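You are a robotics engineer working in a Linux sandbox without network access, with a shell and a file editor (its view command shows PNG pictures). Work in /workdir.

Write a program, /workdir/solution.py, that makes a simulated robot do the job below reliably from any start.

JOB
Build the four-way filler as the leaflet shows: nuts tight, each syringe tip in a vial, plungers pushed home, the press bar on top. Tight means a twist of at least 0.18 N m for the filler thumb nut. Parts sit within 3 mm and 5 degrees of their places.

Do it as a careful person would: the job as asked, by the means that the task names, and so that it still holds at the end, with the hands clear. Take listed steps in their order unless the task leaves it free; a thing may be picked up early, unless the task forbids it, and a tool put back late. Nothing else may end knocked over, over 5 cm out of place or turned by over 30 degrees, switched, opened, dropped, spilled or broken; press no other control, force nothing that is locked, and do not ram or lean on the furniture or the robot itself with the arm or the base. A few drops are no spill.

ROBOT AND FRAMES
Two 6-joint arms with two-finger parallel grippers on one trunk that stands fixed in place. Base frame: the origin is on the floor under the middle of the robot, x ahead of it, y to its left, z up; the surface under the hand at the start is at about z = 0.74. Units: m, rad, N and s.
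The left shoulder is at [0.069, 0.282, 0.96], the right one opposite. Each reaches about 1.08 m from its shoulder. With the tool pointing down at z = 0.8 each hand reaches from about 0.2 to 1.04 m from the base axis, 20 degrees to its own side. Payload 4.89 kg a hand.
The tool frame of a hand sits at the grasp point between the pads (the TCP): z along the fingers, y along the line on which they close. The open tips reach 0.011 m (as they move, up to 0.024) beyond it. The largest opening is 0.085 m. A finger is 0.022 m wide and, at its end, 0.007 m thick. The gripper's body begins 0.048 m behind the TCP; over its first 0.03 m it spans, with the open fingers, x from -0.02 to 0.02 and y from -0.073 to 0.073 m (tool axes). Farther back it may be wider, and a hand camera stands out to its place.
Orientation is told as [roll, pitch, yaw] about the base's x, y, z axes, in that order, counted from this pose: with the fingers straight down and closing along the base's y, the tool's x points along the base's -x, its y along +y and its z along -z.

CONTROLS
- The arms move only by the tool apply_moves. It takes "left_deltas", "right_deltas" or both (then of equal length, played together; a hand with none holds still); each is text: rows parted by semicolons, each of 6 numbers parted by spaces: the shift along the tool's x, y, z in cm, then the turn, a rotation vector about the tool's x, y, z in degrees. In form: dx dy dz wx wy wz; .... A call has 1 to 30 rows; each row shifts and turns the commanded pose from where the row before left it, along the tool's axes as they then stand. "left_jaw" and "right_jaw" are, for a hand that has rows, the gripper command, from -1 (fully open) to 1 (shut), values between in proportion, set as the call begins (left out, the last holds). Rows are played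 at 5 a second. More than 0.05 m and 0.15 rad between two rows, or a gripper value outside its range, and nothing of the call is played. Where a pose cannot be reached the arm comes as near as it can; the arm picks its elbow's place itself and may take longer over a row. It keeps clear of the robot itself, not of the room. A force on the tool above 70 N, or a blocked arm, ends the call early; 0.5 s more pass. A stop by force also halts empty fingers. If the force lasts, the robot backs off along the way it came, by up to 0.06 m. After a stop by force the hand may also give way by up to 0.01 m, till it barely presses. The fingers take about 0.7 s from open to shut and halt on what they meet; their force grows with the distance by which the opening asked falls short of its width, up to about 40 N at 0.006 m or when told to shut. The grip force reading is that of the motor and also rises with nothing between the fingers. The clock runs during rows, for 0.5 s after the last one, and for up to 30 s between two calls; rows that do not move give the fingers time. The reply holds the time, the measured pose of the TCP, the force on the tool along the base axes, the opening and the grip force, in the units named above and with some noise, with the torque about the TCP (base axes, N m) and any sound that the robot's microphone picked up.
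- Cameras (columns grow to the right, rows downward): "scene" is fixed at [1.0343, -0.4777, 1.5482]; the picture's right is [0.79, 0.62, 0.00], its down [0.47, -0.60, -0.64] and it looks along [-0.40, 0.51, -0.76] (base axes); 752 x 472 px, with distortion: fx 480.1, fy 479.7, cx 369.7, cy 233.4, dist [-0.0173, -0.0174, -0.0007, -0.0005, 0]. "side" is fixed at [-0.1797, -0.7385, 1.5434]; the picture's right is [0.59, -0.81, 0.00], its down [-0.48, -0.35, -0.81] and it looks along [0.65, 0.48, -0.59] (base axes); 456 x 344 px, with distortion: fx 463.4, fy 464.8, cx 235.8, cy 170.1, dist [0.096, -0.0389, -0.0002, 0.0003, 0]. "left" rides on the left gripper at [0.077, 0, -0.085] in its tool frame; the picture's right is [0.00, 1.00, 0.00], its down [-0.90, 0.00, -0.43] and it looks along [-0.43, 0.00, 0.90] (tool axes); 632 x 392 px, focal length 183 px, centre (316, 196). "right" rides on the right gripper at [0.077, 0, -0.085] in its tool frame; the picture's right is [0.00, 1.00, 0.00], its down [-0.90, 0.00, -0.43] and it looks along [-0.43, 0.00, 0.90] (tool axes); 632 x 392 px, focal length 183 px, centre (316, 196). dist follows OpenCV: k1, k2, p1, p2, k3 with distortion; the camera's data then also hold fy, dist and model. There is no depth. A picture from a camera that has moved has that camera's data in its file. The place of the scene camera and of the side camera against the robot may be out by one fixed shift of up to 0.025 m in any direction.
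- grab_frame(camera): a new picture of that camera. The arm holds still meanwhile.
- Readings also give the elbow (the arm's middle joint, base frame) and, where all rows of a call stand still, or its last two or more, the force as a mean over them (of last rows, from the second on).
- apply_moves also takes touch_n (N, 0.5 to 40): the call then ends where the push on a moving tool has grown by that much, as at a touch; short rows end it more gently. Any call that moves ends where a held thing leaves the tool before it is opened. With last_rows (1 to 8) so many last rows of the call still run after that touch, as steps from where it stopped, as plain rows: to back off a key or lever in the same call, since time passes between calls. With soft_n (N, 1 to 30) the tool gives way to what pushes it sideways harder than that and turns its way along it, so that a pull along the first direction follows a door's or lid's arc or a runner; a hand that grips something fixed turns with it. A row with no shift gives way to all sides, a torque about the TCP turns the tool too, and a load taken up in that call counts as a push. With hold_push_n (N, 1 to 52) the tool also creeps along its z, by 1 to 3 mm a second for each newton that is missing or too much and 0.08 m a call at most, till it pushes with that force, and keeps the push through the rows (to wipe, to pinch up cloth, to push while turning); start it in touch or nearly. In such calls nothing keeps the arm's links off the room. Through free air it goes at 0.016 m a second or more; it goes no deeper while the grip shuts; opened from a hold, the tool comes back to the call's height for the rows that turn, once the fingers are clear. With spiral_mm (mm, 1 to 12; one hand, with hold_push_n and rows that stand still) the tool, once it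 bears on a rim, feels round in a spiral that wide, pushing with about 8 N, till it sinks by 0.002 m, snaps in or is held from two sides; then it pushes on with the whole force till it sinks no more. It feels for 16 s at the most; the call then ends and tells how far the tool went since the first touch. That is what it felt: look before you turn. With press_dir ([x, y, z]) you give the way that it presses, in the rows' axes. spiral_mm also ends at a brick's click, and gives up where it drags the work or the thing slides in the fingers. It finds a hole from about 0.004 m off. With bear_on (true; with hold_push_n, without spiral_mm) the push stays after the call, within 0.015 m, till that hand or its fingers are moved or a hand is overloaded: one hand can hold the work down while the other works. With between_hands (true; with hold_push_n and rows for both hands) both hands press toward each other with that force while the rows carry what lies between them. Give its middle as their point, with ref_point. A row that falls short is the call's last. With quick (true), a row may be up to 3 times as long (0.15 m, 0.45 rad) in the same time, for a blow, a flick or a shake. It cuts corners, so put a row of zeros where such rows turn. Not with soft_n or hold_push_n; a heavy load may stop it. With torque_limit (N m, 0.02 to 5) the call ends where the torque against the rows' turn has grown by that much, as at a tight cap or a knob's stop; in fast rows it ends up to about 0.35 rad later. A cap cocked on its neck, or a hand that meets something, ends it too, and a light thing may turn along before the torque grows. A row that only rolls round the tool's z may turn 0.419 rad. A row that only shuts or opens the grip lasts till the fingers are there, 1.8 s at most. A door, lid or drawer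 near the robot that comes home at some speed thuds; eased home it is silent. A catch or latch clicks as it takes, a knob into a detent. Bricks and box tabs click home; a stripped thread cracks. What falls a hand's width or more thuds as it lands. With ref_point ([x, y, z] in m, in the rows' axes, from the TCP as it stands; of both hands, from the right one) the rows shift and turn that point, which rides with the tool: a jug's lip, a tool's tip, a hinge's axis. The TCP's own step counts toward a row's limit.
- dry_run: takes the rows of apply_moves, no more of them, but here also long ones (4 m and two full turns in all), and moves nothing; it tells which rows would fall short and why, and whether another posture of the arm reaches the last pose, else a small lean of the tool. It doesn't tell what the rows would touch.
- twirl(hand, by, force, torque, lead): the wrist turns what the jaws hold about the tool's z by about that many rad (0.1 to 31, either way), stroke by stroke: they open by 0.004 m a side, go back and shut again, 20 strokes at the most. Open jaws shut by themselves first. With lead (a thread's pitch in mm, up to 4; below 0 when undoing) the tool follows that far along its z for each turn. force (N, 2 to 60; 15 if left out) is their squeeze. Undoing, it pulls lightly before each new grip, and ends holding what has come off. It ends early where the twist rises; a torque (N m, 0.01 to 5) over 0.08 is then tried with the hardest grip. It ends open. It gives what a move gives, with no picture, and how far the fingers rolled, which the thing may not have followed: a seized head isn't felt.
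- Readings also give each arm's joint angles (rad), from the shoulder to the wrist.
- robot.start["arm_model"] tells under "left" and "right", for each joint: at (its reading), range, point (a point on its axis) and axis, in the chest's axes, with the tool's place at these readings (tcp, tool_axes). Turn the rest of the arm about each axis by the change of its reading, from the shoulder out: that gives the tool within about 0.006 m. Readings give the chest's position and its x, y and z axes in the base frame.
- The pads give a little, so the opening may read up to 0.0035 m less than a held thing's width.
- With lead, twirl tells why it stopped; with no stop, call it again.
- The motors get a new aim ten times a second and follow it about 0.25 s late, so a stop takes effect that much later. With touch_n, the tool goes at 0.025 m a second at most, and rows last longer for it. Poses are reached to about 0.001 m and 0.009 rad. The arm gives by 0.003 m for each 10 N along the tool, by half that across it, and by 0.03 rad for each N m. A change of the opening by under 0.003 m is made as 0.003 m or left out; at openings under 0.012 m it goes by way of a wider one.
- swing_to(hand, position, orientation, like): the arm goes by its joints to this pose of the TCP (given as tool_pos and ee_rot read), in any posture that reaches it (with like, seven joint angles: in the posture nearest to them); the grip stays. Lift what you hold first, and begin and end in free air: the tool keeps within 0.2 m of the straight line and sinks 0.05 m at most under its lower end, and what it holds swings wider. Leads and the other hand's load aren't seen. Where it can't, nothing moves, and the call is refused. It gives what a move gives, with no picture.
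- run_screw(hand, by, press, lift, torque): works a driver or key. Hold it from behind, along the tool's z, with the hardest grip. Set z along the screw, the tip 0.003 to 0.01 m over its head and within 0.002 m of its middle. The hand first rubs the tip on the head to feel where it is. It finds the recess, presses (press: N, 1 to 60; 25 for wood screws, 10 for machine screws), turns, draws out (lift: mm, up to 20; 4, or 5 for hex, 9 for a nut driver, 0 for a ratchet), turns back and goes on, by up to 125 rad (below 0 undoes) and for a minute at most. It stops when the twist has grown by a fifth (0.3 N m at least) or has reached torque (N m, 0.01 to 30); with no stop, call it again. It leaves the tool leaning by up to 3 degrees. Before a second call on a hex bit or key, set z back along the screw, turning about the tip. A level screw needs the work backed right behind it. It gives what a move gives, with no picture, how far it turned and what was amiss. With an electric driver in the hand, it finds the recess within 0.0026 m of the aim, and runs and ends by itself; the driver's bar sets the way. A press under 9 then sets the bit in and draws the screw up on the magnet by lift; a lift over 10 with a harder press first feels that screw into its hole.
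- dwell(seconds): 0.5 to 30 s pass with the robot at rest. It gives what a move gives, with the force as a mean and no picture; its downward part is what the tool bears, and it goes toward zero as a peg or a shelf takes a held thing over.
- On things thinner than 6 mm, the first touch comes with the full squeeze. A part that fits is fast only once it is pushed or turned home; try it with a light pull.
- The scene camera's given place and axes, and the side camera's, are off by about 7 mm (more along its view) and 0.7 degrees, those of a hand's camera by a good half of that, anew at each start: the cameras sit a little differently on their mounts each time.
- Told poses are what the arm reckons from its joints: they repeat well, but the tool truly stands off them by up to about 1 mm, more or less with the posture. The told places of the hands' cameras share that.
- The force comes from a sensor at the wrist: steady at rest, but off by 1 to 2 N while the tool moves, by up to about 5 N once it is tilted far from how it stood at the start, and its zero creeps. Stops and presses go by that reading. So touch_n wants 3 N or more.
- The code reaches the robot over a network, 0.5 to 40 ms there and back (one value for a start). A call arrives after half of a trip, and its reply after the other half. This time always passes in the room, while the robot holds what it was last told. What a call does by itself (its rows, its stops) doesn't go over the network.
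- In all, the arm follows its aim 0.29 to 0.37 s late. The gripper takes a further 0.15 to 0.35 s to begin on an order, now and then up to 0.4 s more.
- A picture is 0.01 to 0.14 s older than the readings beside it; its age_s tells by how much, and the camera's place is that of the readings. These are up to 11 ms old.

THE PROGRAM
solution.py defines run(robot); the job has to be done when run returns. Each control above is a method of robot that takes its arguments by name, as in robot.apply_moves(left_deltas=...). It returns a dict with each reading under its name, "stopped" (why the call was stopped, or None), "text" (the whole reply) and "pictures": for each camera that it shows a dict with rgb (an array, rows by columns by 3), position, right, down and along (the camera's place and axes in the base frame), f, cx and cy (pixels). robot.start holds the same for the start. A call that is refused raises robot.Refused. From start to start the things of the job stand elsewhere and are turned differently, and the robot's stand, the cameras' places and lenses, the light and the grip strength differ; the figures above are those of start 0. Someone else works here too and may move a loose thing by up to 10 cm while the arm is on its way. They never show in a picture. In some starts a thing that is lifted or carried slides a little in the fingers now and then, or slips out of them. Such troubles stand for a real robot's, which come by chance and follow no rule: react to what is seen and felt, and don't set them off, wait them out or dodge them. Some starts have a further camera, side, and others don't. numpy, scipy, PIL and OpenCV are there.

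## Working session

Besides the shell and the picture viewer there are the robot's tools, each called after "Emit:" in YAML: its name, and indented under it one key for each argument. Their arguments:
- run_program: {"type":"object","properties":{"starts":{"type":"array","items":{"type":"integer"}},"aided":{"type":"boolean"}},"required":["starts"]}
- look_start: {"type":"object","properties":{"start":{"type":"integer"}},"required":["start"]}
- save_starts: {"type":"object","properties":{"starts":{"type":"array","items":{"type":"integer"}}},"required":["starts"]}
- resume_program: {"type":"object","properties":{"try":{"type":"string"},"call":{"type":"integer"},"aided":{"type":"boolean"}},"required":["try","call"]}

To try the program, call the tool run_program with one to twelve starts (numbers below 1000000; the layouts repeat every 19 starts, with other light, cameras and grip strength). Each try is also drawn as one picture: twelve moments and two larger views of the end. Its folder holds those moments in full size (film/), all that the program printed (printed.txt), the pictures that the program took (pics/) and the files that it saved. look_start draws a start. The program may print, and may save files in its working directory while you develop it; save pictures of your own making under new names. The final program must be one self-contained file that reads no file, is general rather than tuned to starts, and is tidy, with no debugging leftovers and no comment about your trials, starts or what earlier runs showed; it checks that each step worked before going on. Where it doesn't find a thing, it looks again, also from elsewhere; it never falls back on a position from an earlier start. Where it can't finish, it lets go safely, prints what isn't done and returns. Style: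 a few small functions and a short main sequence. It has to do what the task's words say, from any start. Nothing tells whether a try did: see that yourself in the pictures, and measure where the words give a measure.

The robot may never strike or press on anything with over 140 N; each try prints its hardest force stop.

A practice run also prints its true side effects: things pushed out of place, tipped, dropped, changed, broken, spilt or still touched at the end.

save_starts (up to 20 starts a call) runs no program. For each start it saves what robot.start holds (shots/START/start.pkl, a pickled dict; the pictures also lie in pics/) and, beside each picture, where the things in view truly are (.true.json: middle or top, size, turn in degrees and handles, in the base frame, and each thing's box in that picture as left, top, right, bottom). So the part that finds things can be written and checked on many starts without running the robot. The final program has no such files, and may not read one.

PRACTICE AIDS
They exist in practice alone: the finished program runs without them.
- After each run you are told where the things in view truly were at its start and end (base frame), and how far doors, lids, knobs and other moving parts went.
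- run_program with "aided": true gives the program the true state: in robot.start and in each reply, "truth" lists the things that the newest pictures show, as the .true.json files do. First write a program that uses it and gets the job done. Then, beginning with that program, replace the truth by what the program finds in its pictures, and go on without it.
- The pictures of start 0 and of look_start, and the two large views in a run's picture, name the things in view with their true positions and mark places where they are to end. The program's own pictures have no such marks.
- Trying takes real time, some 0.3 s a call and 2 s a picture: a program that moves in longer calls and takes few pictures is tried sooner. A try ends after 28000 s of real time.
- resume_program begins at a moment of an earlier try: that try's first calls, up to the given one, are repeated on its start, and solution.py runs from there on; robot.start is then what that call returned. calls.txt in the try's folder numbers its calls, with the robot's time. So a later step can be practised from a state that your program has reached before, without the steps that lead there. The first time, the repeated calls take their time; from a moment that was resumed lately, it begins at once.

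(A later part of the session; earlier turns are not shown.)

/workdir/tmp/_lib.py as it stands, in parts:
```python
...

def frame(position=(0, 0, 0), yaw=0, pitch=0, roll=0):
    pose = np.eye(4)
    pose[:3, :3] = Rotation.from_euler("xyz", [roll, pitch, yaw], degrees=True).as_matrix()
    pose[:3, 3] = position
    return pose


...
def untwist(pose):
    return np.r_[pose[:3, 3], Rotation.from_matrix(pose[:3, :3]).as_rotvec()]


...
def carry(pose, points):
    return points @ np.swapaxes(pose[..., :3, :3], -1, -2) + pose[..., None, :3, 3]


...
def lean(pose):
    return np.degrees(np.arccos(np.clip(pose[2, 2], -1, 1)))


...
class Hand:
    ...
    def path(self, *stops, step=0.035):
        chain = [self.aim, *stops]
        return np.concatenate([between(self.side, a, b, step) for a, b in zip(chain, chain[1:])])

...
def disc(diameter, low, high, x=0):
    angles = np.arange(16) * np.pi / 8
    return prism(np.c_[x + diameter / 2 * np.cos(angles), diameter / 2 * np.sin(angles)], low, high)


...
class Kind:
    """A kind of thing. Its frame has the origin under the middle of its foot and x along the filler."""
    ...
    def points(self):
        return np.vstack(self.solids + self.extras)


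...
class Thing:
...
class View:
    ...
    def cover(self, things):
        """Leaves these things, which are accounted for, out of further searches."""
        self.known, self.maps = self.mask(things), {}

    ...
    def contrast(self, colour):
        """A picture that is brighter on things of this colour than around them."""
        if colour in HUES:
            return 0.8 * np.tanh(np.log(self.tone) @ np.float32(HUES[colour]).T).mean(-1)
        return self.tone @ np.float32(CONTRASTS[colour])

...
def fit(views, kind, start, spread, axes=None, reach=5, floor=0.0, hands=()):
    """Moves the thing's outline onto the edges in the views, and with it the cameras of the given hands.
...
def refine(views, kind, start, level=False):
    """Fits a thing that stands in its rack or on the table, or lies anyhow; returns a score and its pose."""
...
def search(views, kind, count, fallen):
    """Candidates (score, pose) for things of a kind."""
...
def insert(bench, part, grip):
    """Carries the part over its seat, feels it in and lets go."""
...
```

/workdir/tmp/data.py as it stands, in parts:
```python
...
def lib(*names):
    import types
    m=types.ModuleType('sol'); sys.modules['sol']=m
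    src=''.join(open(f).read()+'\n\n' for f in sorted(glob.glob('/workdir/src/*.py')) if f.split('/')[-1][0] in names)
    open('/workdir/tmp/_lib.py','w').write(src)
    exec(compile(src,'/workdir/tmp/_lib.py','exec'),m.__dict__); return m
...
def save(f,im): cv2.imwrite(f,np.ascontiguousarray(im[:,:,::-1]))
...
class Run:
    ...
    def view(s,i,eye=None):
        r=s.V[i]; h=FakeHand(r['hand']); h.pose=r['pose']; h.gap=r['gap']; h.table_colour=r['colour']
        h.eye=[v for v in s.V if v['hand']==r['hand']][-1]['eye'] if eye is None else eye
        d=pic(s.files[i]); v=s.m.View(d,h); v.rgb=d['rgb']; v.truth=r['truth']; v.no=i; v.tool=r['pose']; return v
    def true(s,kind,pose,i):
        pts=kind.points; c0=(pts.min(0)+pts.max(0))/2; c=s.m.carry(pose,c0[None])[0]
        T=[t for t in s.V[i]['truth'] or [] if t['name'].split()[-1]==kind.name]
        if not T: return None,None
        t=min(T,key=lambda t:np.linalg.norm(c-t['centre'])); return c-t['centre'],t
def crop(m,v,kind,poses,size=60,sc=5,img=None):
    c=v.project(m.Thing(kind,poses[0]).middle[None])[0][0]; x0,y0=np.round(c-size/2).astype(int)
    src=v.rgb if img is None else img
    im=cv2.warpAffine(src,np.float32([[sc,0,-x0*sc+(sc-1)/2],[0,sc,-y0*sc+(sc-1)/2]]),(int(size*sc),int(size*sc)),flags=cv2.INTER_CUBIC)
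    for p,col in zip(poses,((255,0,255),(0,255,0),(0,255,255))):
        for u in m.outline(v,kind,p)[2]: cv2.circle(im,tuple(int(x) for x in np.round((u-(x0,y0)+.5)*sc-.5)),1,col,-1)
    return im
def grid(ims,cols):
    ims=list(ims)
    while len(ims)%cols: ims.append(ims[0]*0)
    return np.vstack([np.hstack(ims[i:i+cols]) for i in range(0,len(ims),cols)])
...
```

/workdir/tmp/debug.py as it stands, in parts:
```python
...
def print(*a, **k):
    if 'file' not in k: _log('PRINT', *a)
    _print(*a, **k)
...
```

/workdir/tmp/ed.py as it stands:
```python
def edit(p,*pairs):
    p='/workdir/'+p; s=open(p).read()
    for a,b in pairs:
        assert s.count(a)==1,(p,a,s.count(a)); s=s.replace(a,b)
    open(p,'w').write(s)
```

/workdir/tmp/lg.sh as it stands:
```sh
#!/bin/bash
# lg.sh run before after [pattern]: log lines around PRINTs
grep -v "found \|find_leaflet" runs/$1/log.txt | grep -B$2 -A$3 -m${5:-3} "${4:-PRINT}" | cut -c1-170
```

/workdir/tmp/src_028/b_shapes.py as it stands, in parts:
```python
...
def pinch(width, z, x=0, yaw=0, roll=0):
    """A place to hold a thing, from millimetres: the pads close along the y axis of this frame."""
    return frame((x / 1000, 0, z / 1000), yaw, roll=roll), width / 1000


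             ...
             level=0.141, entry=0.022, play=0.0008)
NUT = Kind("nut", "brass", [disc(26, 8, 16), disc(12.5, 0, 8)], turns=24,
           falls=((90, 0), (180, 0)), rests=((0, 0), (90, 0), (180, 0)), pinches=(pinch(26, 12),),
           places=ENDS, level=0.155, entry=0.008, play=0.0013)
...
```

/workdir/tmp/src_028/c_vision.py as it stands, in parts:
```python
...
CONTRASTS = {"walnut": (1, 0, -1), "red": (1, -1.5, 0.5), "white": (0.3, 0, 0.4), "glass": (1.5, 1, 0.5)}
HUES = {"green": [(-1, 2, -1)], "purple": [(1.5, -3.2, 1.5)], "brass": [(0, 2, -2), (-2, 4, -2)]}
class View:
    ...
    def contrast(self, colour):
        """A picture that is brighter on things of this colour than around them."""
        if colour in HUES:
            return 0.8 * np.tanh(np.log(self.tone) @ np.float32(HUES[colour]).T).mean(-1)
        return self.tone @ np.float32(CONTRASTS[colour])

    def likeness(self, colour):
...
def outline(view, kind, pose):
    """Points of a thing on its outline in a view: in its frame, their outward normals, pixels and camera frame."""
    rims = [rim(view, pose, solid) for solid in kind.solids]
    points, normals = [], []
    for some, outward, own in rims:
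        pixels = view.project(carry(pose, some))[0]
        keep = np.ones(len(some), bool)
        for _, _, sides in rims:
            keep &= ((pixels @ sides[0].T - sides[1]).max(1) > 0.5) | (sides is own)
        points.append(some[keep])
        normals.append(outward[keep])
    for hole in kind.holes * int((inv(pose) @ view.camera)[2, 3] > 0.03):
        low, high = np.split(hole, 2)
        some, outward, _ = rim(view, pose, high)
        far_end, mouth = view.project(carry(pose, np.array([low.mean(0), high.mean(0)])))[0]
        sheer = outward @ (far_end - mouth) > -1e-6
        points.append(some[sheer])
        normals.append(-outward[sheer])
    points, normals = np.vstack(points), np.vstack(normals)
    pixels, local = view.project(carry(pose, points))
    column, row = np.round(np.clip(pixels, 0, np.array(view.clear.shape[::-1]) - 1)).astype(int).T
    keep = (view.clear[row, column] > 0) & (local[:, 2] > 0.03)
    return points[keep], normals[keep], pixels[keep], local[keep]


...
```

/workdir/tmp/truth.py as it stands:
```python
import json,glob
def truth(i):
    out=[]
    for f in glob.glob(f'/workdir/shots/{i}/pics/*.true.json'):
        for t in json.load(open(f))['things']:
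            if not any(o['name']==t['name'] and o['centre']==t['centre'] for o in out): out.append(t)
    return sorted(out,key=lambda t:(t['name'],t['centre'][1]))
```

```bash
cd /workdir && tmp/lg.sh 028_start0 9 16 PRINT 2 | grep -v "identify\|track_base" | head -60; grep "found nut" runs/028_start0/log.txt | cut -c1-200
```

```text
 198   472   fit in_seat plate v51 sup 0.97 pl 0.86 moved[0.4 0.2 0.1] err[-0.8  0.3  0.1] tilt 0.0/0 yaw -0.3
 198   472 in_seat True
 198   472 mount ======== nut -105
 205   493   fit examine nut v54 sup 0.82 pl 0.50 moved[0.  0.3 0.5] err[-1.4 -0.   1.7] tilt 14.1/0
 205   493   fit examine nut v54 sup 0.68 pl 0.49 moved[ 2.4  0.9 -2.7] err[-0.8  0.  -0.7] tilt 0.0/0
 205   493 plan left w26 tilt 18/45 seated False short 0 from[597.9 -18.6 747.3] lean 63 to[608.  -6. 740.]
 209   514   fit reach_for nut v55 sup 0.52 pl 0.65 moved[1.5 0.2 0. ] err[-2.7 -0.5  2.9] tilt 63.2/0
 212   520 pick gap 25.6 off[-0.   0.   0.3]
 213   522   * apply_moves stopped in row 5 (left hand): the held thing left the tool; the commanded pose is now the measured one [614.7 -13.  823.1]
 213   522 PRINT Setback: the nut slipped out of the fingers
 261   617   fit find nut v65 sup 0.74 pl 0.63 moved[-0.2 -0.  -1.1] err[-1.4 -0.7  0.8] tilt 28.0/0
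 261   617   fit find nut v65 sup 0.82 pl 0.63 moved[ 4.2  3.4 -2. ] err[-0.   0.2 -0.3] tilt 0.0/0
 261   617 mount ======== nut -105
 267   658   fit examine nut v79 sup 0.81 pl 0.54 moved[-0.5  0.2  1.6] err[-1.1  0.   1.3] tilt 11.5/0
 267   658   fit examine nut v79 sup 0.72 pl 0.46 moved[ 1.5  1.1 -1.4] err[-0.9  0.1  0.1] tilt 0.0/0
 267   658 plan left w26 tilt 27/45 seated False short 0 from[606.  -18.8 764.9] lean 161 to[614. -22. 753.]
 270   678   fit reach_for nut v80 sup 0.43 pl 0.35 moved[ 1.8  2.3 -0. ] err[0.4 1.5 9.4] tilt 161.3/0
 273   687 pick gap 26.0 off[ 0.3  0.  -0.6]
 274   692   * apply_moves stopped in row 23 (left hand): the held thing left the tool; the commanded pose is now the measured one [604.9 -16.5 820. ]
 274   692 PRINT Setback: the nut slipped out of the fingers
 322   786   fit find nut v90 sup 0.27 pl 0.28 moved[ -7.1 -13.3 -10.6] 
 322   786   fit find nut v90 sup 0.33 pl 0.47 moved[-7.1 -1.3  1.3] 
 322   786 mount ======== nut -105
 328   829   fit examine nut v104 sup 0.80 pl 0.48 moved[-0.4 -0.5  1.3] 
 328   829   fit examine nut v104 sup 0.71 pl 0.46 moved[ 0.5  3.3 -0.9] 
 328   829 plan left w26 tilt 60/30 seated False short 0 from[588.3 -23.2 757.8] lean 180 to[594. -12. 753.]
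 332   853   fit reach_for nut v105 sup 1.00 pl 0.74 moved[ 0.7  0.1 -0. ] 
 335   859 pick gap 25.2 off[0.  0.  0.2]
 337   865   fit see_load nut v106 sup 0.92 pl 0.56 moved[-0.1  0.7 -0.1] err[-0.1 -0.4 -0.1] tilt 89.9/90
 338   871 release 0.2 -0.5 0.8 4.9! F[-1.7, 0.5, 1.7] M[-0.13, -0.18, -0.1]
 348   897   fit examine nut v107 sup 0.77 pl 0.47 moved[-0.6  1.1  0.2] err[ 0.4 -0.   0.2] tilt 91.6/90
 348   897   fit examine nut v107 sup 0.77 pl 0.48 moved[-0.  -0.1 -0.3] err[ 0.4 -0.1  0.1] tilt 90.0/90
 348   897 plan left w26 tilt 45/45 seated False short 0 from[593.4 -11.1 753.1] lean 90 to[594.   0. 740.]
 350   910   fit reach_for nut v110 sup 0.81 pl 0.53 moved[-0.3 -0.7 -0. ] err[ 0.1 -0.9  0.1] tilt 90.0/90
 353   916 pick gap 25.6 off[ 0.1  0.  -0.5]
 355   923   fit see_load nut v111 sup 0.73 pl 0.57 moved[-0.  -0.  -1.8] err[-0.2  0.9 -1.8] tilt 3.2/0
  39    70   found nut 1.53[608.6,-17.5,752.4]L0 1.04[502.8,35.7,750.8]L0 
  64   154   found nut 1.52[608.5,-15.9,753.1]L0 1.03[502.7,37.4,752.2]L0 
 205   493   found nut 1.20[608.2,-15.8,752.7]L63 err[-4.2 -0.7  2.9] tilt 63.2/0
 261   617   found nut 1.47[609.,-15.7,751.6]L0 1.00[502.9,37.2,751.9]L163 
 267   658   found nut 1.22[608.4,-15.8,753.6]L161 err[-1.4 -0.8  9.4] tilt 161.3/0
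 322   786   found nut 1.41[589.1,-22.6,745.8]L180 0.82[502.8,36.9,753.1]L0 
 328   829   found nut 1.19[588.3,-23.2,745.8]L180 
 348   897   found nut 1.25[593.4,,0.9,753.1]L90 err[ 0.4 -0.1  0.1] tilt 90.0/90
 365   951   found nut 1.40[594.1,-0.9,752.3]L0 err[0.1 0.1 0.3] tilt 0.0/0
 394  1190   found nut 1.30[501.9,37.2,752.2]L0 err[-1.1  0.2  0.2] tilt 0.0/0
```

```bash
cd /workdir && cat > tmp/t12.py <<'E'
import sys,re; sys.path.insert(0,'/workdir/tmp')
from data import *
m=lib('a','b','c','d','e')
ims=[]
for d,nos in (('028_start0',(52,53,54,77,78,79)),('028_start9',None),('028_start16',None),('028_start8',None)):
    R=Run(m,'runs/'+d)
    F=[f for f in R.F if f['who']=='examine' and f['kind']=='nut'][1::2]
    for f in F[:2]:
        for i in f['views']:
            v=R.view(i); e,t=R.true(m.NUT,f['pose'],i)
            P=[f['pose']]
            if t and t['tilt']==0: P=[m.frame((*t['centre'][:2],t['centre'][2]-.008))]
            ims.append(crop(m,v,m.NUT,P,size=65,sc=4))
save('tmp/o.png',grid(ims,6))
E
python3 tmp/t12.py; for s in 9 16; do tmp/lg.sh 028_start$s 6 8 PRINT 1; done
```

```text
 208   670 in_seat True
 208   670 mount ======== nut 105
 217   699   fit examine nut v60 sup 0.59 pl 0.65 moved[-0.2 -0.4 -2.8] err[ 0.3  0.8 -1.1] tilt 15.6/20
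 217   699   fit examine nut v60 sup 0.58 pl 0.56 moved[0.6 3.2 1.3] err[0.5 1.9 0.5] tilt 0.0/20
 217   699 plan left w26 tilt 16/0 seated True short 0 from[ 535.9 -341.4  746.2] lean 16 to[647.7  71.2 895. ]
 221   721   fit reach_for nut v61 sup 0.69 pl 0.83 moved[0.2 0.2 0. ] err[ 0.5  1.  -1.1] tilt 15.6/20
 223   725 PRINT Setback: the fingers met something over the nut
 274   832   fit find nut v74 sup 0.68 pl 0.76 moved[-0.2 -0.3  4.8] err[ 0.4  0.4 -0.7] tilt 19.9/20
 274   832   fit find nut v74 sup 0.67 pl 0.69 moved[0.4 4.2 1. ] err[0.6 1.9 0.8] tilt 0.0/20
 274   832 mount ======== nut 105
 281   875   fit examine nut v85 sup 0.63 pl 0.66 moved[ 0.2  0.  -0. ] err[ 0.4  0.7 -0.9] tilt 15.9/20
 281   875   fit examine nut v85 sup 0.59 pl 0.55 moved[0.9 3.3 1.2] err[0.7 1.9 0.6] tilt 0.0/20
 281   875 plan left w26 tilt 17/0 seated True short 0 from[ 535.6 -341.6  746.7] lean 17 to[647.7  71.2 895. ]
 285   895   fit reach_for nut v86 sup 0.77 pl 0.74 moved[ 1.6 -0.7  0. ] err[ 1.9 -0.1 -0.6] tilt 16.9/20
 288   901 pick gap 25.3 off[0.7 0.  2. ]
 243   737 in_seat False
 243   737 mount ======== nut 105
 249   757   fit examine nut v58 sup 0.60 pl 0.49 moved[0.3 0.7 2.9] err[-57.8 -17.6   1.9] tilt 11.4/0
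 249   757   fit examine nut v58 sup 0.59 pl 0.46 moved[ 2.3  0.8 -0.7] err[-57.  -17.4   1.4] tilt 0.0/0
 249   757 plan left w26 tilt 0/0 seated True short 0 from[860.1  69.6 741.2] lean 0 to[769.4 123.5 895. ]
 252   773   fit reach_for nut v61 sup 0.00 pl 0.00 moved[0. 0. 0.] err[-56.9 -17.4   1.2] tilt 0.0/0
 252   773 PRINT Setback: the nut is not where it was
 298   857   fit find nut v72 sup 0.01 pl 0.00 moved[-5.1  6.5 -2.7] err[-62.1 -10.9  -2.7] tilt 0.7/0
 298   857   fit find nut v72 sup 0.01 pl 0.00 moved[ 0.3  0.5 -0.5] err[-61.8 -10.3  -3.2] tilt 0.0/0
 298   857 mount ======== nut 105
 307   905   fit examine nut v84 sup 0.90 pl 0.53 moved[-0.4  0.4 -0.8] err[ 0.6  0.8 -0.6] tilt 14.3/0
 307   905   fit examine nut v84 sup 0.91 pl 0.58 moved[-2.6 -0.2 -0.1] err[-0.1  0.5 -0.5] tilt 0.0/0
 307   905 plan left w26 tilt 0/0 seated True short 0 from[916.9  87.5 739.5] lean 0 to[769.4 123.5 895. ]
 309   916   fit reach_for nut v86 sup 0.91 pl 0.72 moved[ 0.3 -0.1 -0. ] err[ 0.2  0.4 -0.5] tilt 0.0/0
 312   922 pick gap 25.9 off[-0.4  0.   0.8]
```

View /workdir/tmp/o.png

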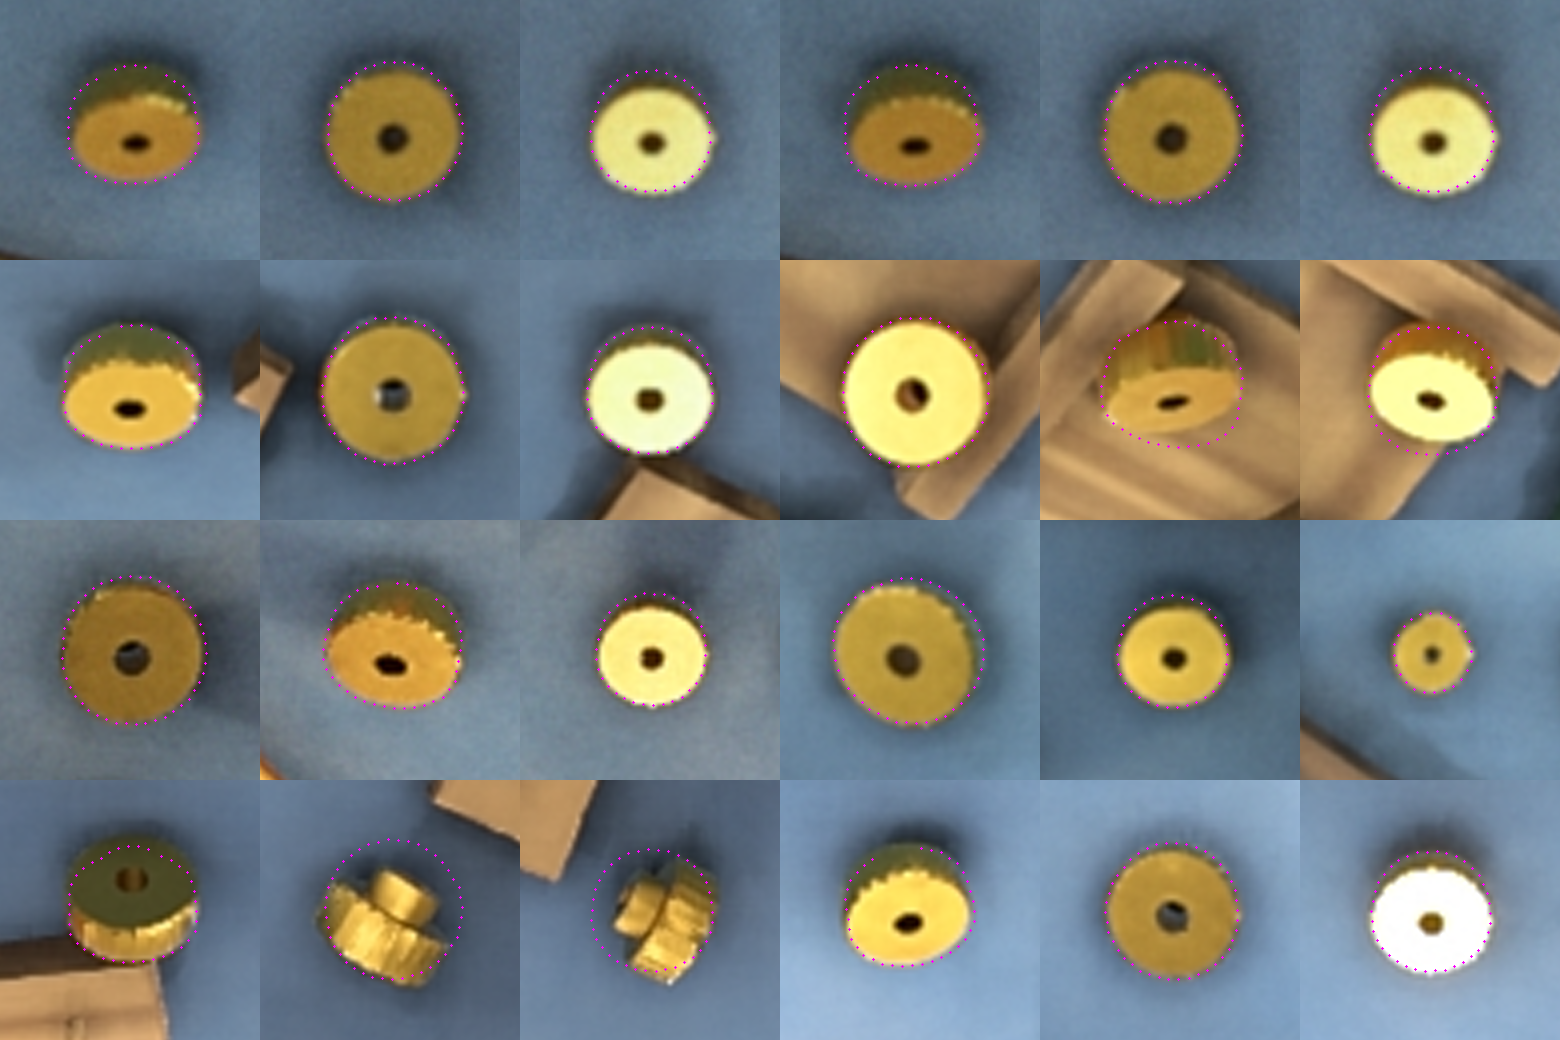

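```bash
cd /workdir && cat > tmp/nutset.py <<'E'
# collects all logged close looks at loose parts -> tmp/exam.pkl  (run, view numbers, kind, prior pose, things)
import sys,glob,os; sys.path.insert(0,'/workdir/tmp')
from data import *
out=[]
for d in sorted(glob.glob('runs/0[2-9]*')):
    if not os.path.exists(d+'/dbg.pkl'): continue
    try: V,F=pickle.load(open(d+'/dbg.pkl','rb'))
    except Exception as e: continue
    seen=set()
    for k,f in enumerate(F):
        if f['who']=='examine' and tuple(sorted(f['views'])) not in seen:
            seen.add(tuple(sorted(f['views'])))
            P=[p for p in F[k:] if p['who']=='plan'][:1]
            th=[t for j,t in enumerate(P[0]['things']) if j!=P[0]['part']] if P else []
            out.append(dict(run=d,views=sorted(f['views']),kind=f['kind'],start=f['start'],things=th))
pickle.dump(out,open('tmp/exam.pkl','wb'))
import collections; print(collections.Counter((e['run'][5:8],e['kind']) for e in out))
E
python3 tmp/nutset.py
cat > tmp/t13.py <<'E'
import sys; sys.path.insert(0,'/workdir/tmp')
from data import *
m=lib('a','b','c','d','e')
def load(kind):
    S=[];Rs={}
    for e in pickle.load(open('tmp/exam.pkl','rb')):
        if e['kind']!=kind: continue
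        R=Rs.get(e['run']) or Rs.setdefault(e['run'],Run(m,e['run']))
        vs=[R.view(i) for i in e['views']]
        T=[t for v in vs for t in v.truth or [] if t['name'].split()[-1]==kind]
        if not T: continue
        t=min(T,key=lambda t:np.linalg.norm(t['centre']-e['start'][:3,3]))
        if np.linalg.norm(t['centre']-e['start'][:3,3])>.04+.06*(kind!='nut'): continue
        for v in vs: v.cover([m.Thing(R.K[k],p) for k,p,s in e['things']])
        S.append((e,vs,t))
    return S
if __name__=='__main__':
    S=load('nut'); print(len(S),[t['tilt'] for e,v,t in S])
    for lo,hub,dia,top in ((8,12.5,26,16),(7,13,26,16),(6,13,26,16),(6,13,25.5,16),(6,13,25,16),(7,13,25.5,16),(7,13,25,16)):
        K=m.Kind('nut','brass',[m.disc(dia,lo,top),m.disc(hub,0,lo)]); r=[]
        for e,vs,t in S:
            if t['tilt']==0:
                p,s=m.fit(vs,K,m.frame((*t['centre'][:2],t['centre'][2]-.008)),m.FLAT); q,s2=m.fit(vs,K,p,m.ANYHOW); r.append((s,(p[2,3]-.74)*1000,m.lean(q),s2))
        r=np.array(r); print(lo,hub,dia,'sup',np.percentile(r[:,0],[0,25,50]).round(2),'z',np.percentile(r[:,1],[0,50,100]).round(1),'lean',np.percentile(r[:,2],[50,100]).round(1),'free',np.median(r[:,3]).round(2))
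E
python3 tmp/t13.py
```

```text
Counter({('025', 'nut'): 30, ('028', 'nut'): 30, ('025', 'barrel'): 10, ('028', 'plate'): 10, ('028', 'bar'): 10, ('025', 'plate'): 7, ('025', 'bar'): 5, ('024', 'nut'): 4, ('024', 'plate'): 3, ('024', 'bar'): 1})
62 [0, 0, 0, 0, 0, 0, 0, 0, 0, 0, 90, 0, 0, 0, 0, 0, 0, 0, 0, 0, 0, 0, 0, 0, 0, 20, 20, 20, 20, 21, 21, 21, 21, 0, 0, 90, 0, 0, 0, 0, 0, 0, 0, 0, 0, 0, 0, 0, 0, 0, 0, 0, 0, 0, 90, 0, 90, 0, 0, 0, 20, 20]
8 12.5 26 sup [0.5  0.75 0.81] z [-1.5  0.4  1.9] lean [ 9. 16.] free 0.83
7 13 26 sup [0.53 0.74 0.81] z [-1.1  0.5  1.9] lean [10.  15.7] free 0.83
6 13 26 sup [0.51 0.73 0.79] z [-0.8  0.7  2.2] lean [ 8.3 18.6] free 0.81
6 13 25.5 sup [0.51 0.73 0.79] z [-0.8  0.7  2.3] lean [10.4 18.2] free 0.82
6 13 25 sup [0.55 0.72 0.77] z [-1.1  0.7  2.3] lean [11.7 18.7] free 0.81
7 13 25.5 sup [0.51 0.74 0.79] z [-1.3  0.5  2. ] lean [10.6 16.4] free 0.85
7 13 25 sup [0.53 0.74 0.8 ] z [-1.3  0.5  1.9] lean [11.4 17.2] free 0.84
```

```bash
cd /workdir && cat > tmp/t14.py <<'E'
from t13 import *
S=load('nut'); ims=[]
K=m.Kind('nut','brass',[m.disc(26,7,16),m.disc(13,0,7)])
for j in (33,34,40,5):
    e,vs,t=S[j]
    p,s=m.fit(vs,K,m.frame((*t['centre'][:2],t['centre'][2]-.008)),m.FLAT); q,s2=m.fit(vs,K,p,m.ANYHOW)
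    for v in vs:
        ims.append(crop(m,v,K,[p],size=65,sc=4))
        c=v.contrast('brass'); ims.append(crop(m,v,K,[p,q],size=65,sc=4,img=np.uint8(np.clip(np.dstack([c]*3)*200+60,0,255))))
save('tmp/o.png',grid(ims,6))
E
PYTHONPATH=tmp python3 tmp/t14.py
```

```text
Traceback (most recent call last):
  File "/workdir/tmp/t14.py", line 1, in <module>
    from t13 import *
  File "/workdir/tmp/t13.py", line 2, in <module>
    from data import *
  File "/workdir/tmp/data.py", line 1, in <module>
    import sys,glob,json,cv2,numpy as np
ModuleNotFoundError: No module named 'cv2'
```

View /workdir/tmp/o.png

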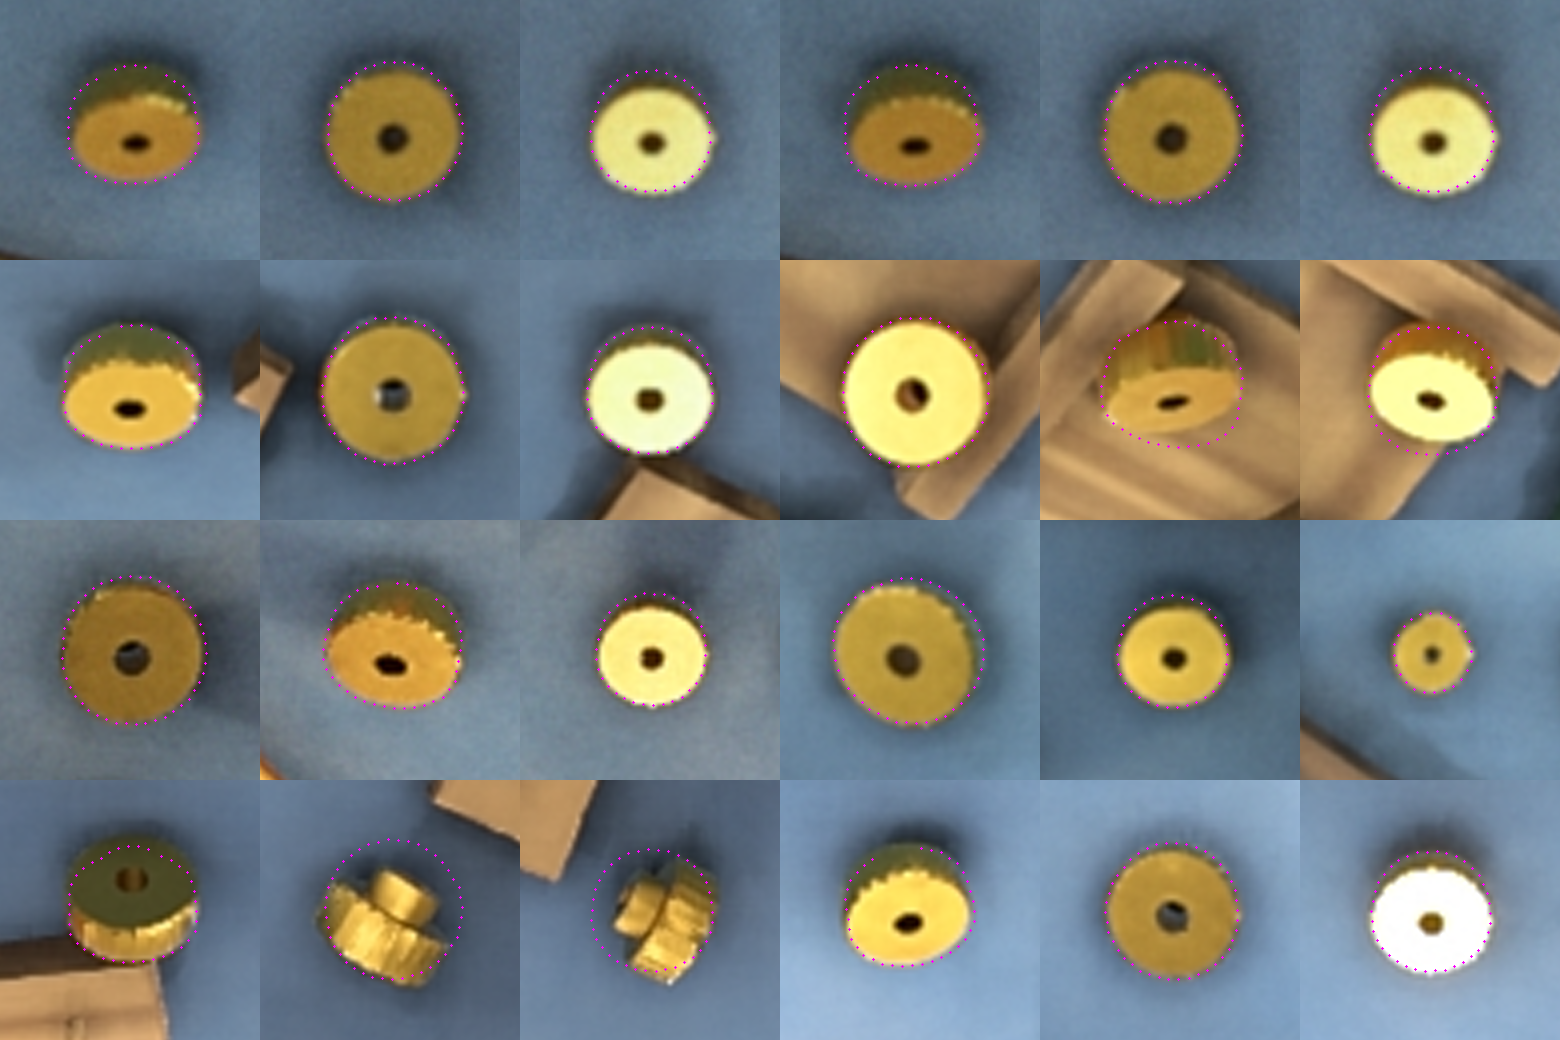

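```bash
cd /workdir && python3 tmp/t14.py
```

```text
(no output)
```

View /workdir/tmp/o.png

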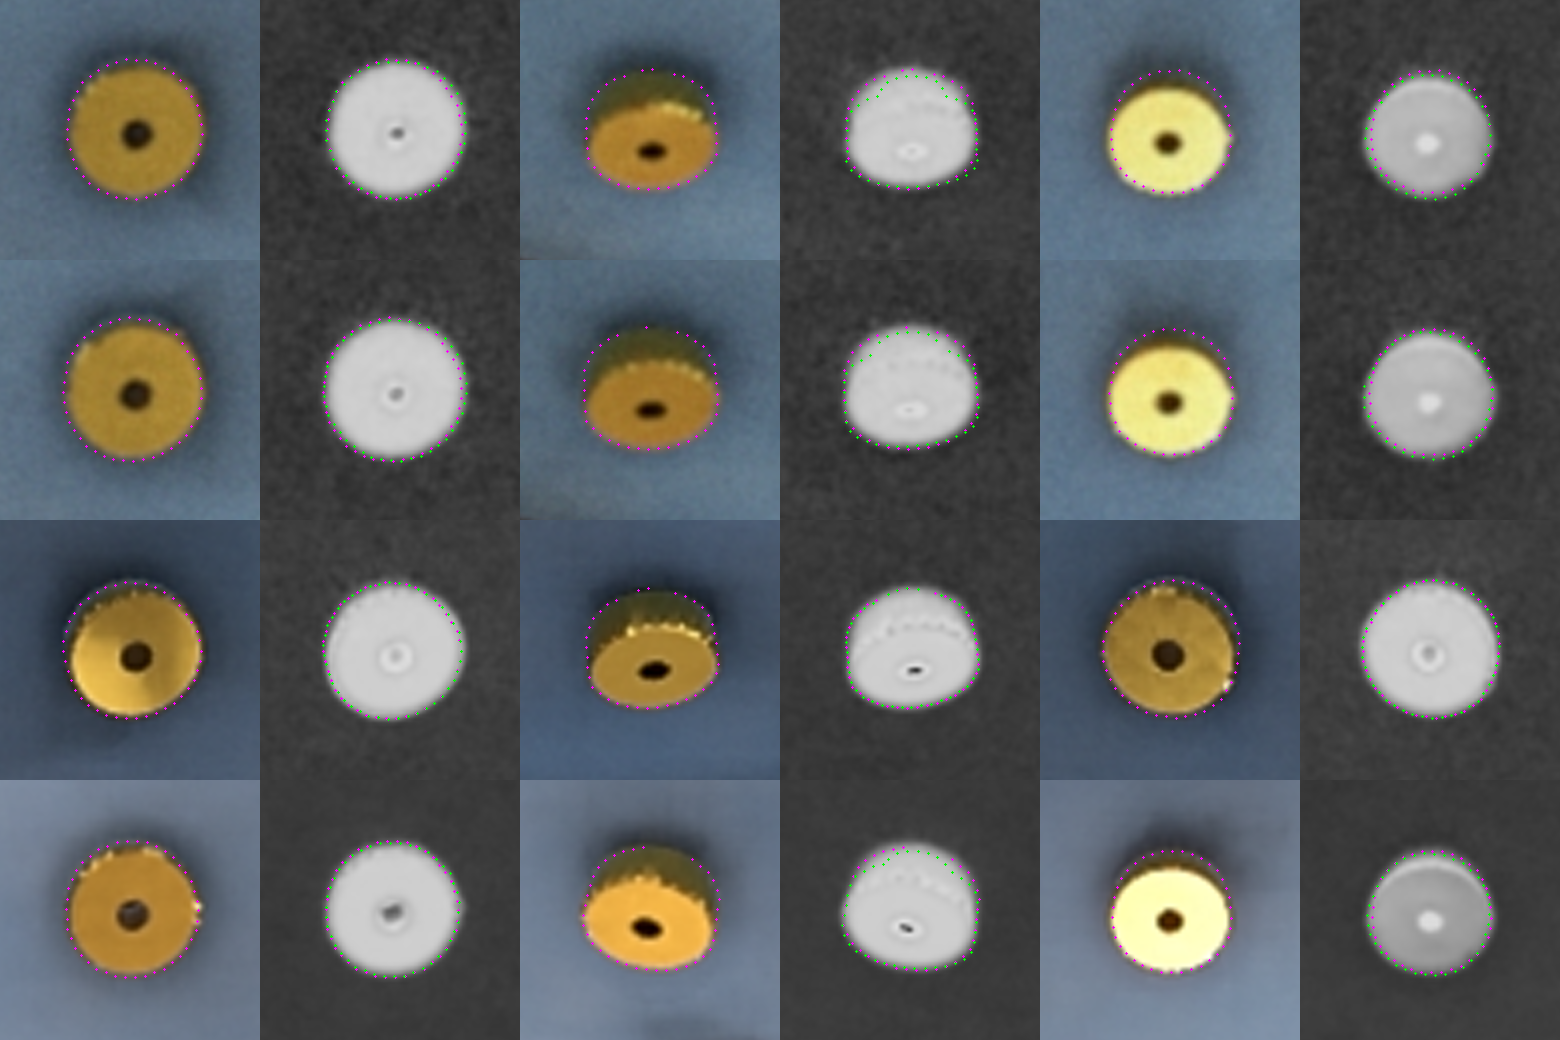

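```bash
cd /workdir && cat tmp/ed.py && python3 - <<'E'
import sys; sys.path.insert(0,'tmp')
from ed import edit
edit('src/c_vision.py',
('''        if colour in HUES:
            return 0.8 * np.tanh(np.log(self.tone) @ np.float32(HUES[colour]).T).mean(-1)
        return self.tone @ np.float32(CONTRASTS[colour])
''','''        if colour in CONTRASTS:
            return self.tone @ np.float32(CONTRASTS[colour])
        hue = 0.8 * np.tanh(np.log(self.tone) @ np.float32(HUES[colour]).T).mean(-1)
        if colour != "brass":
            return hue
        light, patch = self.tone[..., 1], np.ones((21, 21))
        bore = 1 - light / cv2.morphologyEx(light, cv2.MORPH_CLOSE, patch)
        return hue - 2 * bore * cv2.erode(cv2.morphologyEx(np.uint8(hue > 0.2), cv2.MORPH_CLOSE, patch), np.ones((7, 7)))
'''),
('''    for hole in kind.holes * int((inv(pose) @ view.camera)[2, 3] > 0.03):
        low, high = np.split(hole, 2)
''','''    for hole in kind.holes:
        low, high = np.split(hole, 2)
        if ((inv(pose) @ view.camera)[2, 3] - high[0, 2]) * (1 if high[0, 2] else -1) < 0.025:
            continue
'''))
edit('src/b_shapes.py',('''[disc(26, 8, 16), disc(12.5, 0, 8)], turns=24,''','''[disc(26, 7, 16), disc(13, 0, 7)], holes=[disc(6, 16, 16), disc(6, 0, 0)], turns=24,'''),('pinch(26, 12),','pinch(26, 11.5),'))
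E
cat > tmp/t15.py <<'E'
from t13 import *
S=load('nut')
for lo,hub,dia,h in ((7,13,26,6),(7,13,26,5.5),(7,13,26,6.5),(6,13,26,6),(7,13,25.5,6),(7,13,25,6),(6,13,25,6)):
    K=m.Kind('nut','brass',[m.disc(dia,lo,16),m.disc(hub,0,lo)],holes=[m.disc(h,16,16),m.disc(h,0,0)]); r=[]
    for e,vs,t in S:
        if t['tilt']==0:
            p,s=m.fit(vs,K,m.frame((*t['centre'][:2],t['centre'][2]-.008)),m.FLAT); q,s2=m.fit(vs,K,p,m.ANYHOW); r.append((s,(p[2,3]-.74)*1000,m.lean(q),s2))
    r=np.array(r); print(lo,hub,dia,h,'sup',np.percentile(r[:,0],[0,25,50]).round(2),'z',np.percentile(r[:,1],[0,50,100]).round(1),'lean',np.percentile(r[:,2],[50,100]).round(1),'free',np.median(r[:,3]).round(2))
E
python3 tmp/t15.py
```

```text
def edit(p,*pairs):
    p='/workdir/'+p; s=open(p).read()
    for a,b in pairs:
        assert s.count(a)==1,(p,a,s.count(a)); s=s.replace(a,b)
    open(p,'w').write(s)
7 13 26 6 sup [0.53 0.75 0.82] z [-2.1  0.1  1.3] lean [3.8 8.9] free 0.84
7 13 26 5.5 sup [0.54 0.74 0.82] z [-2.2  0.2  1.2] lean [ 3.8 12. ] free 0.84
7 13 26 6.5 sup [0.52 0.75 0.8 ] z [-2.1  0.   1.4] lean [4.4 8.6] free 0.82
6 13 26 6 sup [0.53 0.74 0.8 ] z [-2.3  0.3  1.7] lean [4.1 9.3] free 0.82
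7 13 25.5 6 sup [0.54 0.76 0.82] z [-2.3  0.3  1. ] lean [4.  9.9] free 0.85
7 13 25 6 sup [0.54 0.76 0.8 ] z [-2.1  0.4  1.2] lean [ 4.7 11.3] free 0.85
6 13 25 6 sup [0.53 0.75 0.79] z [-2.2  0.4  1.6] lean [ 3.9 12.3] free 0.8
```

```bash
cd /workdir && cat > tmp/t16.py <<'E'
from t13 import *
import time
kind=sys.argv[1]; S=load(kind); K={k.name:k for k in m.PARTS}[kind]; M=[]; t0=time.time()
for j,(e,vs,t) in enumerate(S):
    F=[m.refine(vs,K,e['start'])]+m.search(vs,K,-1,False)+m.search(vs,K,-1,True)
    F.sort(key=lambda f:-f[0]); s,p=F[0]
    c=m.carry(p,((K.points.min(0)+K.points.max(0))/2)[None])[0]
    wrong=[(a,m.lean(q)) for a,q in F if q[:3,2]@p[:3,2]<.8][:1] or [(0,0)]
    M.append(s-wrong[0][0])
    if abs(m.lean(p)-t['tilt'])>3 or s-wrong[0][0]<.15 or t['tilt']>0 or np.linalg.norm(c-t['centre'])>.002:
        print(j,e['run'][5:],e['views'][0],f"score {s:.2f} lean {m.lean(p):.0f}/{t['tilt']} err",np.round((c-t['centre'])*1000,1),f'next {wrong[0][0]:.2f} L{wrong[0][1]:.0f}')
print(len(S),np.percentile(M,[0,10,50]),(time.time()-t0)/len(S))
E
python3 tmp/t16.py nut
```

```text
0 024_start18 52 score 1.11 lean 165/0 err [-1.6 -0.1  5.9] next 1.10 L0
1 024_start18 58 score 0.99 lean 0/0 err [-0.5 -1.2 -2.1] next 0.97 L170
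2 024_start7 52 score 1.23 lean 0/0 err [ 0.4 -0.1  0.4] next 1.15 L159
6 025_start12 51 score 1.40 lean 0/0 err [-0.1 -0.6 -0.2] next 1.27 L165
9 025_start18 45 score 1.38 lean 0/0 err [-0.1  0.3  1.3] next 1.26 L157
10 025_start18 50 score 1.36 lean 90/90 err [-0.   0.4  0.4] next 0.86 L90
12 025_start18 60 score 1.18 lean 0/0 err [-0.2 -0.3  0.5] next 1.04 L166
13 025_start2 45 score 1.22 lean 0/0 err [-229.6   -8.1    1. ] next 1.08 L158
14 025_start2 50 score 1.36 lean 0/0 err [-0.   0.2  0.6] next 1.26 L171
16 025_start3 50 score 1.21 lean 0/0 err [-0.3  0.   0.1] next 1.14 L171
24 025_start9 45 score 1.30 lean 0/0 err [-0.1 -0.3 -0.3] next 1.20 L168
25 025_start9 50 score 1.38 lean 20/20 err [-0.  -0.1 -0. ] next 0.94 L58
26 025_start9 75 score 1.39 lean 20/20 err [ 0.  -0.2 -0.2] next 1.13 L164
27 025_start9 100 score 1.45 lean 20/20 err [ 0.1 -0.1 -0.2] next 1.13 L164
28 025_start9 125 score 1.44 lean 21/20 err [ 0.1 -0.  -0.3] next 1.01 L114
29 025_start9 150 score 1.46 lean 21/21 err [ 0.1 -0.1 -0.4] next 0.95 L100
30 025_start9 175 score 1.45 lean 21/21 err [ 0.2 -0.1 -0.2] next 1.00 L110
31 025_start9 200 score 1.45 lean 22/21 err [ 0.3 -0.1 -0. ] next 1.16 L164
32 025_start9 225 score 1.48 lean 21/21 err [-0.7  0.  -0.4] next 0.91 L105
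33 028_start0 52 score 1.04 lean 170/0 err [-0.3  0.7  7.2] next 1.04 L0
34 028_start0 77 score 1.07 lean 168/0 err [-0.2  1.1  8.2] next 1.04 L0
35 028_start0 107 score 1.18 lean 90/90 err [0.4 0.2 0.1] next 0.85 L90
37 028_start0 118 score 1.20 lean 0/0 err [-0.7  0.3  0.1] next 1.13 L170
40 028_start12 60 score 1.39 lean 0/0 err [-0.  -0.8 -0. ] next 1.27 L164
43 028_start12 76 score 1.23 lean 0/0 err [-0.8  0.5 -0.3] next 1.12 L167
46 028_start16 52 score 1.39 lean 0/0 err [-0.6 -0.1 -0.2] next 1.28 L169
47 028_start16 58 score 0.94 lean 0/0 err [-0.1  0.6  0.9] next 0.91 L162
48 028_start16 83 score 1.36 lean 0/0 err [-0.3  0.6 -0.6] next 1.23 L173
49 028_start5 105 score 1.28 lean 0/0 err [-0.3  1.2  0.1] next 1.20 L162
51 028_start5 116 score 1.41 lean 0/0 err [-0.2  0.5  0.1] next 1.27 L166
52 028_start6 56 score 1.36 lean 0/0 err [-0.8  0.1  0.4] next 1.27 L169
54 028_start6 67 score 1.27 lean 90/90 err [-0.5  0.2  0.4] next 0.80 L90
55 028_start6 72 score 1.26 lean 0/0 err [-1.1  0.6 -0.2] next 1.23 L166
56 028_start8 60 score 1.31 lean 90/90 err [-0.3 -0.1  0.1] next 0.92 L90
57 028_start8 65 score 1.16 lean 0/0 err [-0.4 -0.1 -0.4] next 1.07 L170
60 028_start9 58 score 1.42 lean 21/20 err [ 0.  -0.2 -0.1] next 1.12 L162
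61 028_start9 83 score 1.43 lean 21/20 err [-0.  -0.1 -0.2] next 1.10 L61
62 [0.001 0.071 0.195] 3.3161711192900136
```

```bash
cd /workdir && cat > tmp/t17.py <<'E'
from t13 import *
for s in (0,1,5,6,8,9,12,13,16):
    R=Run(m,f'runs/028_start{s}'); rel={'left':[],'right':[]}; ages=[]
    for r,f in zip(R.V,R.files):
        d=json.load(open(f.replace('.png','.json'))); C=np.eye(4); C[:3]=np.array([d[k] for k in ('right','down','along','position')]).T
        rel[r['hand']].append(m.untwist(np.linalg.inv(CAM)@np.linalg.inv(r['pose'])@C)); ages.append(d.get('age_s',-1))
    print(s,np.percentile(ages,[0,50,100]),*[np.round(np.abs(np.array(v)-np.median(v,0)).max(0)*1000,1) for v in rel.values()])
print(d)
E
python3 tmp/t17.py; grep "fit calibrate" runs/028_*/log.txt | cut -d' ' -f1,9- | cut -c1-220
```

```text
0 [0.017 0.032 0.051] [0.4 0.4 0.5 2.7 2.7 2.1] [0.5 0.4 0.4 2.9 2.8 1.7]
1 [0.022 0.039 0.054] [0.3 0.4 0.3 1.9 1.9 1.1] [0.4 0.5 0.3 1.3 1.7 2.1]
5 [0.019 0.036 0.053] [0.4 0.4 0.4 1.8 1.7 1.1] [0.5 0.4 0.4 1.8 2.4 2. ]
6 [0.018 0.035 0.054] [0.4 0.4 0.3 2.7 2.6 1.8] [0.5 0.4 0.5 2.2 1.9 1.4]
8 [0.022 0.036 0.056] [0.5 0.4 0.3 2.9 2.1 1.7] [0.5 0.3 0.5 2.3 2.2 2. ]
9 [0.019 0.035 0.053] [0.4 0.5 0.4 1.9 1.6 2.1] [0.4 0.5 0.4 1.6 1.5 1.2]
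12 [0.017 0.034 0.05 ] [0.4 0.6 0.4 2.  1.9 1.7] [0.4 0.4 0.3 2.4 2.  1.6]
13 [0.018 0.036 0.052] [0.3 0.4 0.3 1.1 1.  1.5] [0.6 0.6 0.3 1.5 1.6 1.7]
16 [0.017 0.032 0.052] [0.4 0.5 0.4 2.7 2.8 1.7] [0.4 0.4 0.4 2.9 3.  1.6]
{'position': [0.7529, -0.075, 1.0122], 'right': [-0.9977, 0.0681, 0.0017], 'down': [0.0527, 0.7558, 0.6526], 'along': [0.0431, 0.6513, -0.7576], 'f': 183.1, 'cx': 316.0, 'cy': 196.0, 'age_s': 0.041}
runs/028_start0/log.txt: fit calibrate base v22 sup 0.94 pl 0.21 moved[ 0.5  1.6 -0. ] err[-0.4  0.  -0. ] tilt 0.0/0 yaw -0.1 [-0.6  0.7 -0.3 -4.6 -5.8 -3.2]
runs/028_start0/log.txt: fit calibrate base v27 sup 0.90 pl 0.26 moved[-0.6 -0.  -0. ] err[-1. -0. -0.] tilt 0.0/0 yaw -0.4 [ 3.   2.8 -6.2 -6.9 -5.6  6.1]
runs/028_start1/log.txt: fit calibrate base v22 sup 0.87 pl 0.25 moved[-2.2  0.8  0. ] err[0.3 0.2 0. ] tilt 0.0/0 yaw 0.4 [-1.6  2.5  1.7 -7.5  1.1 -1.9]
runs/028_start1/log.txt: fit calibrate base v27 sup 0.95 pl 0.26 moved[-0.2  0.  -0. ] err[ 0.   0.2 -0. ] tilt 0.0/0 yaw 0.3 [ 1.4 -3.7  1.1 -0.3  4.4  6.1]
runs/028_start12/log.txt: fit calibrate base v22 sup 0.90 pl 0.26 moved[-2.1 -0.7 -0. ] err[-0.2  0.3  0. ] tilt 0.0/0 yaw 0.3 [-0.4  3.8 -2.1 -6.9  7.3 -3.7]
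runs/028_start12/log.txt: fit calibrate base v27 sup 0.94 pl 0.24 moved[ 0.8 -1.   0. ] err[ 0.6 -0.7  0. ] tilt 0.0/0 yaw 0.5 [-3.5 -2.7 -4.  -7.6 -0.8 -9.7]
runs/028_start13/log.txt: fit calibrate base v22 sup 0.88 pl 0.24 moved[-2.   1.3 -0. ] err[ 0.2 -0.2 -0. ] tilt 0.0/0 yaw 0.3 [-2.7  1.9  6.9  1.7  1.6 -1.2]
runs/028_start13/log.txt: fit calibrate base v27 sup 0.97 pl 0.21 moved[-0.1  0.1  0. ] err[ 0.1 -0.1  0. ] tilt 0.0/0 yaw 0.1 [ 1.2  0.1 10.1 -3.3  7.9 -3.8]
runs/028_start16/log.txt: fit calibrate base v22 sup 0.89 pl 0.26 moved[ 0.9  4.4 -0. ] err[0.3 0.3 0. ] tilt 0.0/0 yaw -0.3 [ 1.1  0.6  4.3 -4.1  9.4 -2.8]
runs/028_start16/log.txt: fit calibrate base v27 sup 0.89 pl 0.28 moved[-0.3 -0.6 -0. ] err[ 0.  -0.3  0. ] tilt 0.0/0 yaw -0.4 [ 5.3 -0.3  3.8 -6.4  0.7  2.6]
runs/028_start5/log.txt: fit calibrate base v22 sup 0.93 pl 0.23 moved[ 0.2 -2.  -0. ] err[-0.8 -0.5 -0. ] tilt 0.0/0 yaw 0.5 [-4.8  2.4 -5.5 -2.5  2.1  2.7]
runs/028_start5/log.txt: fit calibrate base v27 sup 0.94 pl 0.25 moved[ 0.1  1.3 -0. ] err[-0.7  0.8 -0. ] tilt 0.0/0 yaw 0.6 [ 0.8 -2.3 -0.7 -3.1  1.1 -0.8]
runs/028_start6/log.txt: fit calibrate base v22 sup 0.92 pl 0.21 moved[-2.1  1.6  0. ] err[ 0.  -0.2 -0. ] tilt 0.0/0 yaw 0.4 [-0.8 -1.8 -0.9 -4.9 -9.   2.3]
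runs/028_start6/log.txt: fit calibrate base v27 sup 0.92 pl 0.25 moved[-0.7  0.4 -0. ] err[-0.7  0.3 -0. ] tilt 0.0/0 yaw 0.1 [ 3.1 -1.1 -4.9 -0.7 -2.1  5.5]
runs/028_start8/log.txt: fit calibrate base v22 sup 0.90 pl 0.25 moved[-5.6 -1.4 -0. ] err[-0.5  0.4 -0. ] tilt 0.0/0 yaw 0.6 [-3.9  3.3 -3.6 -9.8 -1.2 -4.9]
runs/028_start8/log.txt: fit calibrate base v27 sup 0.95 pl 0.26 moved[ 0.2  0.2 -0. ] err[-0.3  0.6 -0. ] tilt 0.0/0 yaw 0.6 [-0.8  2.1 -6.1 -2.6  1.2 -2.6]
runs/028_start9/log.txt: fit calibrate base v22 sup 0.92 pl 0.26 moved[-0.2 -1.7  0. ] err[ 0.   0.2 -0. ] tilt 0.0/0 yaw 0.1 [-3.5 -2.4 -4.  -7.5  1.8 10.8]
runs/028_start9/log.txt: fit calibrate base v27 sup 0.91 pl 0.26 moved[ 0.3 -0.2  0. ] err[ 0.4  0.  -0. ] tilt 0.0/0 yaw 0.2 [-0.5 -0.   0.7 -3.8  2.6 -4.5]
```

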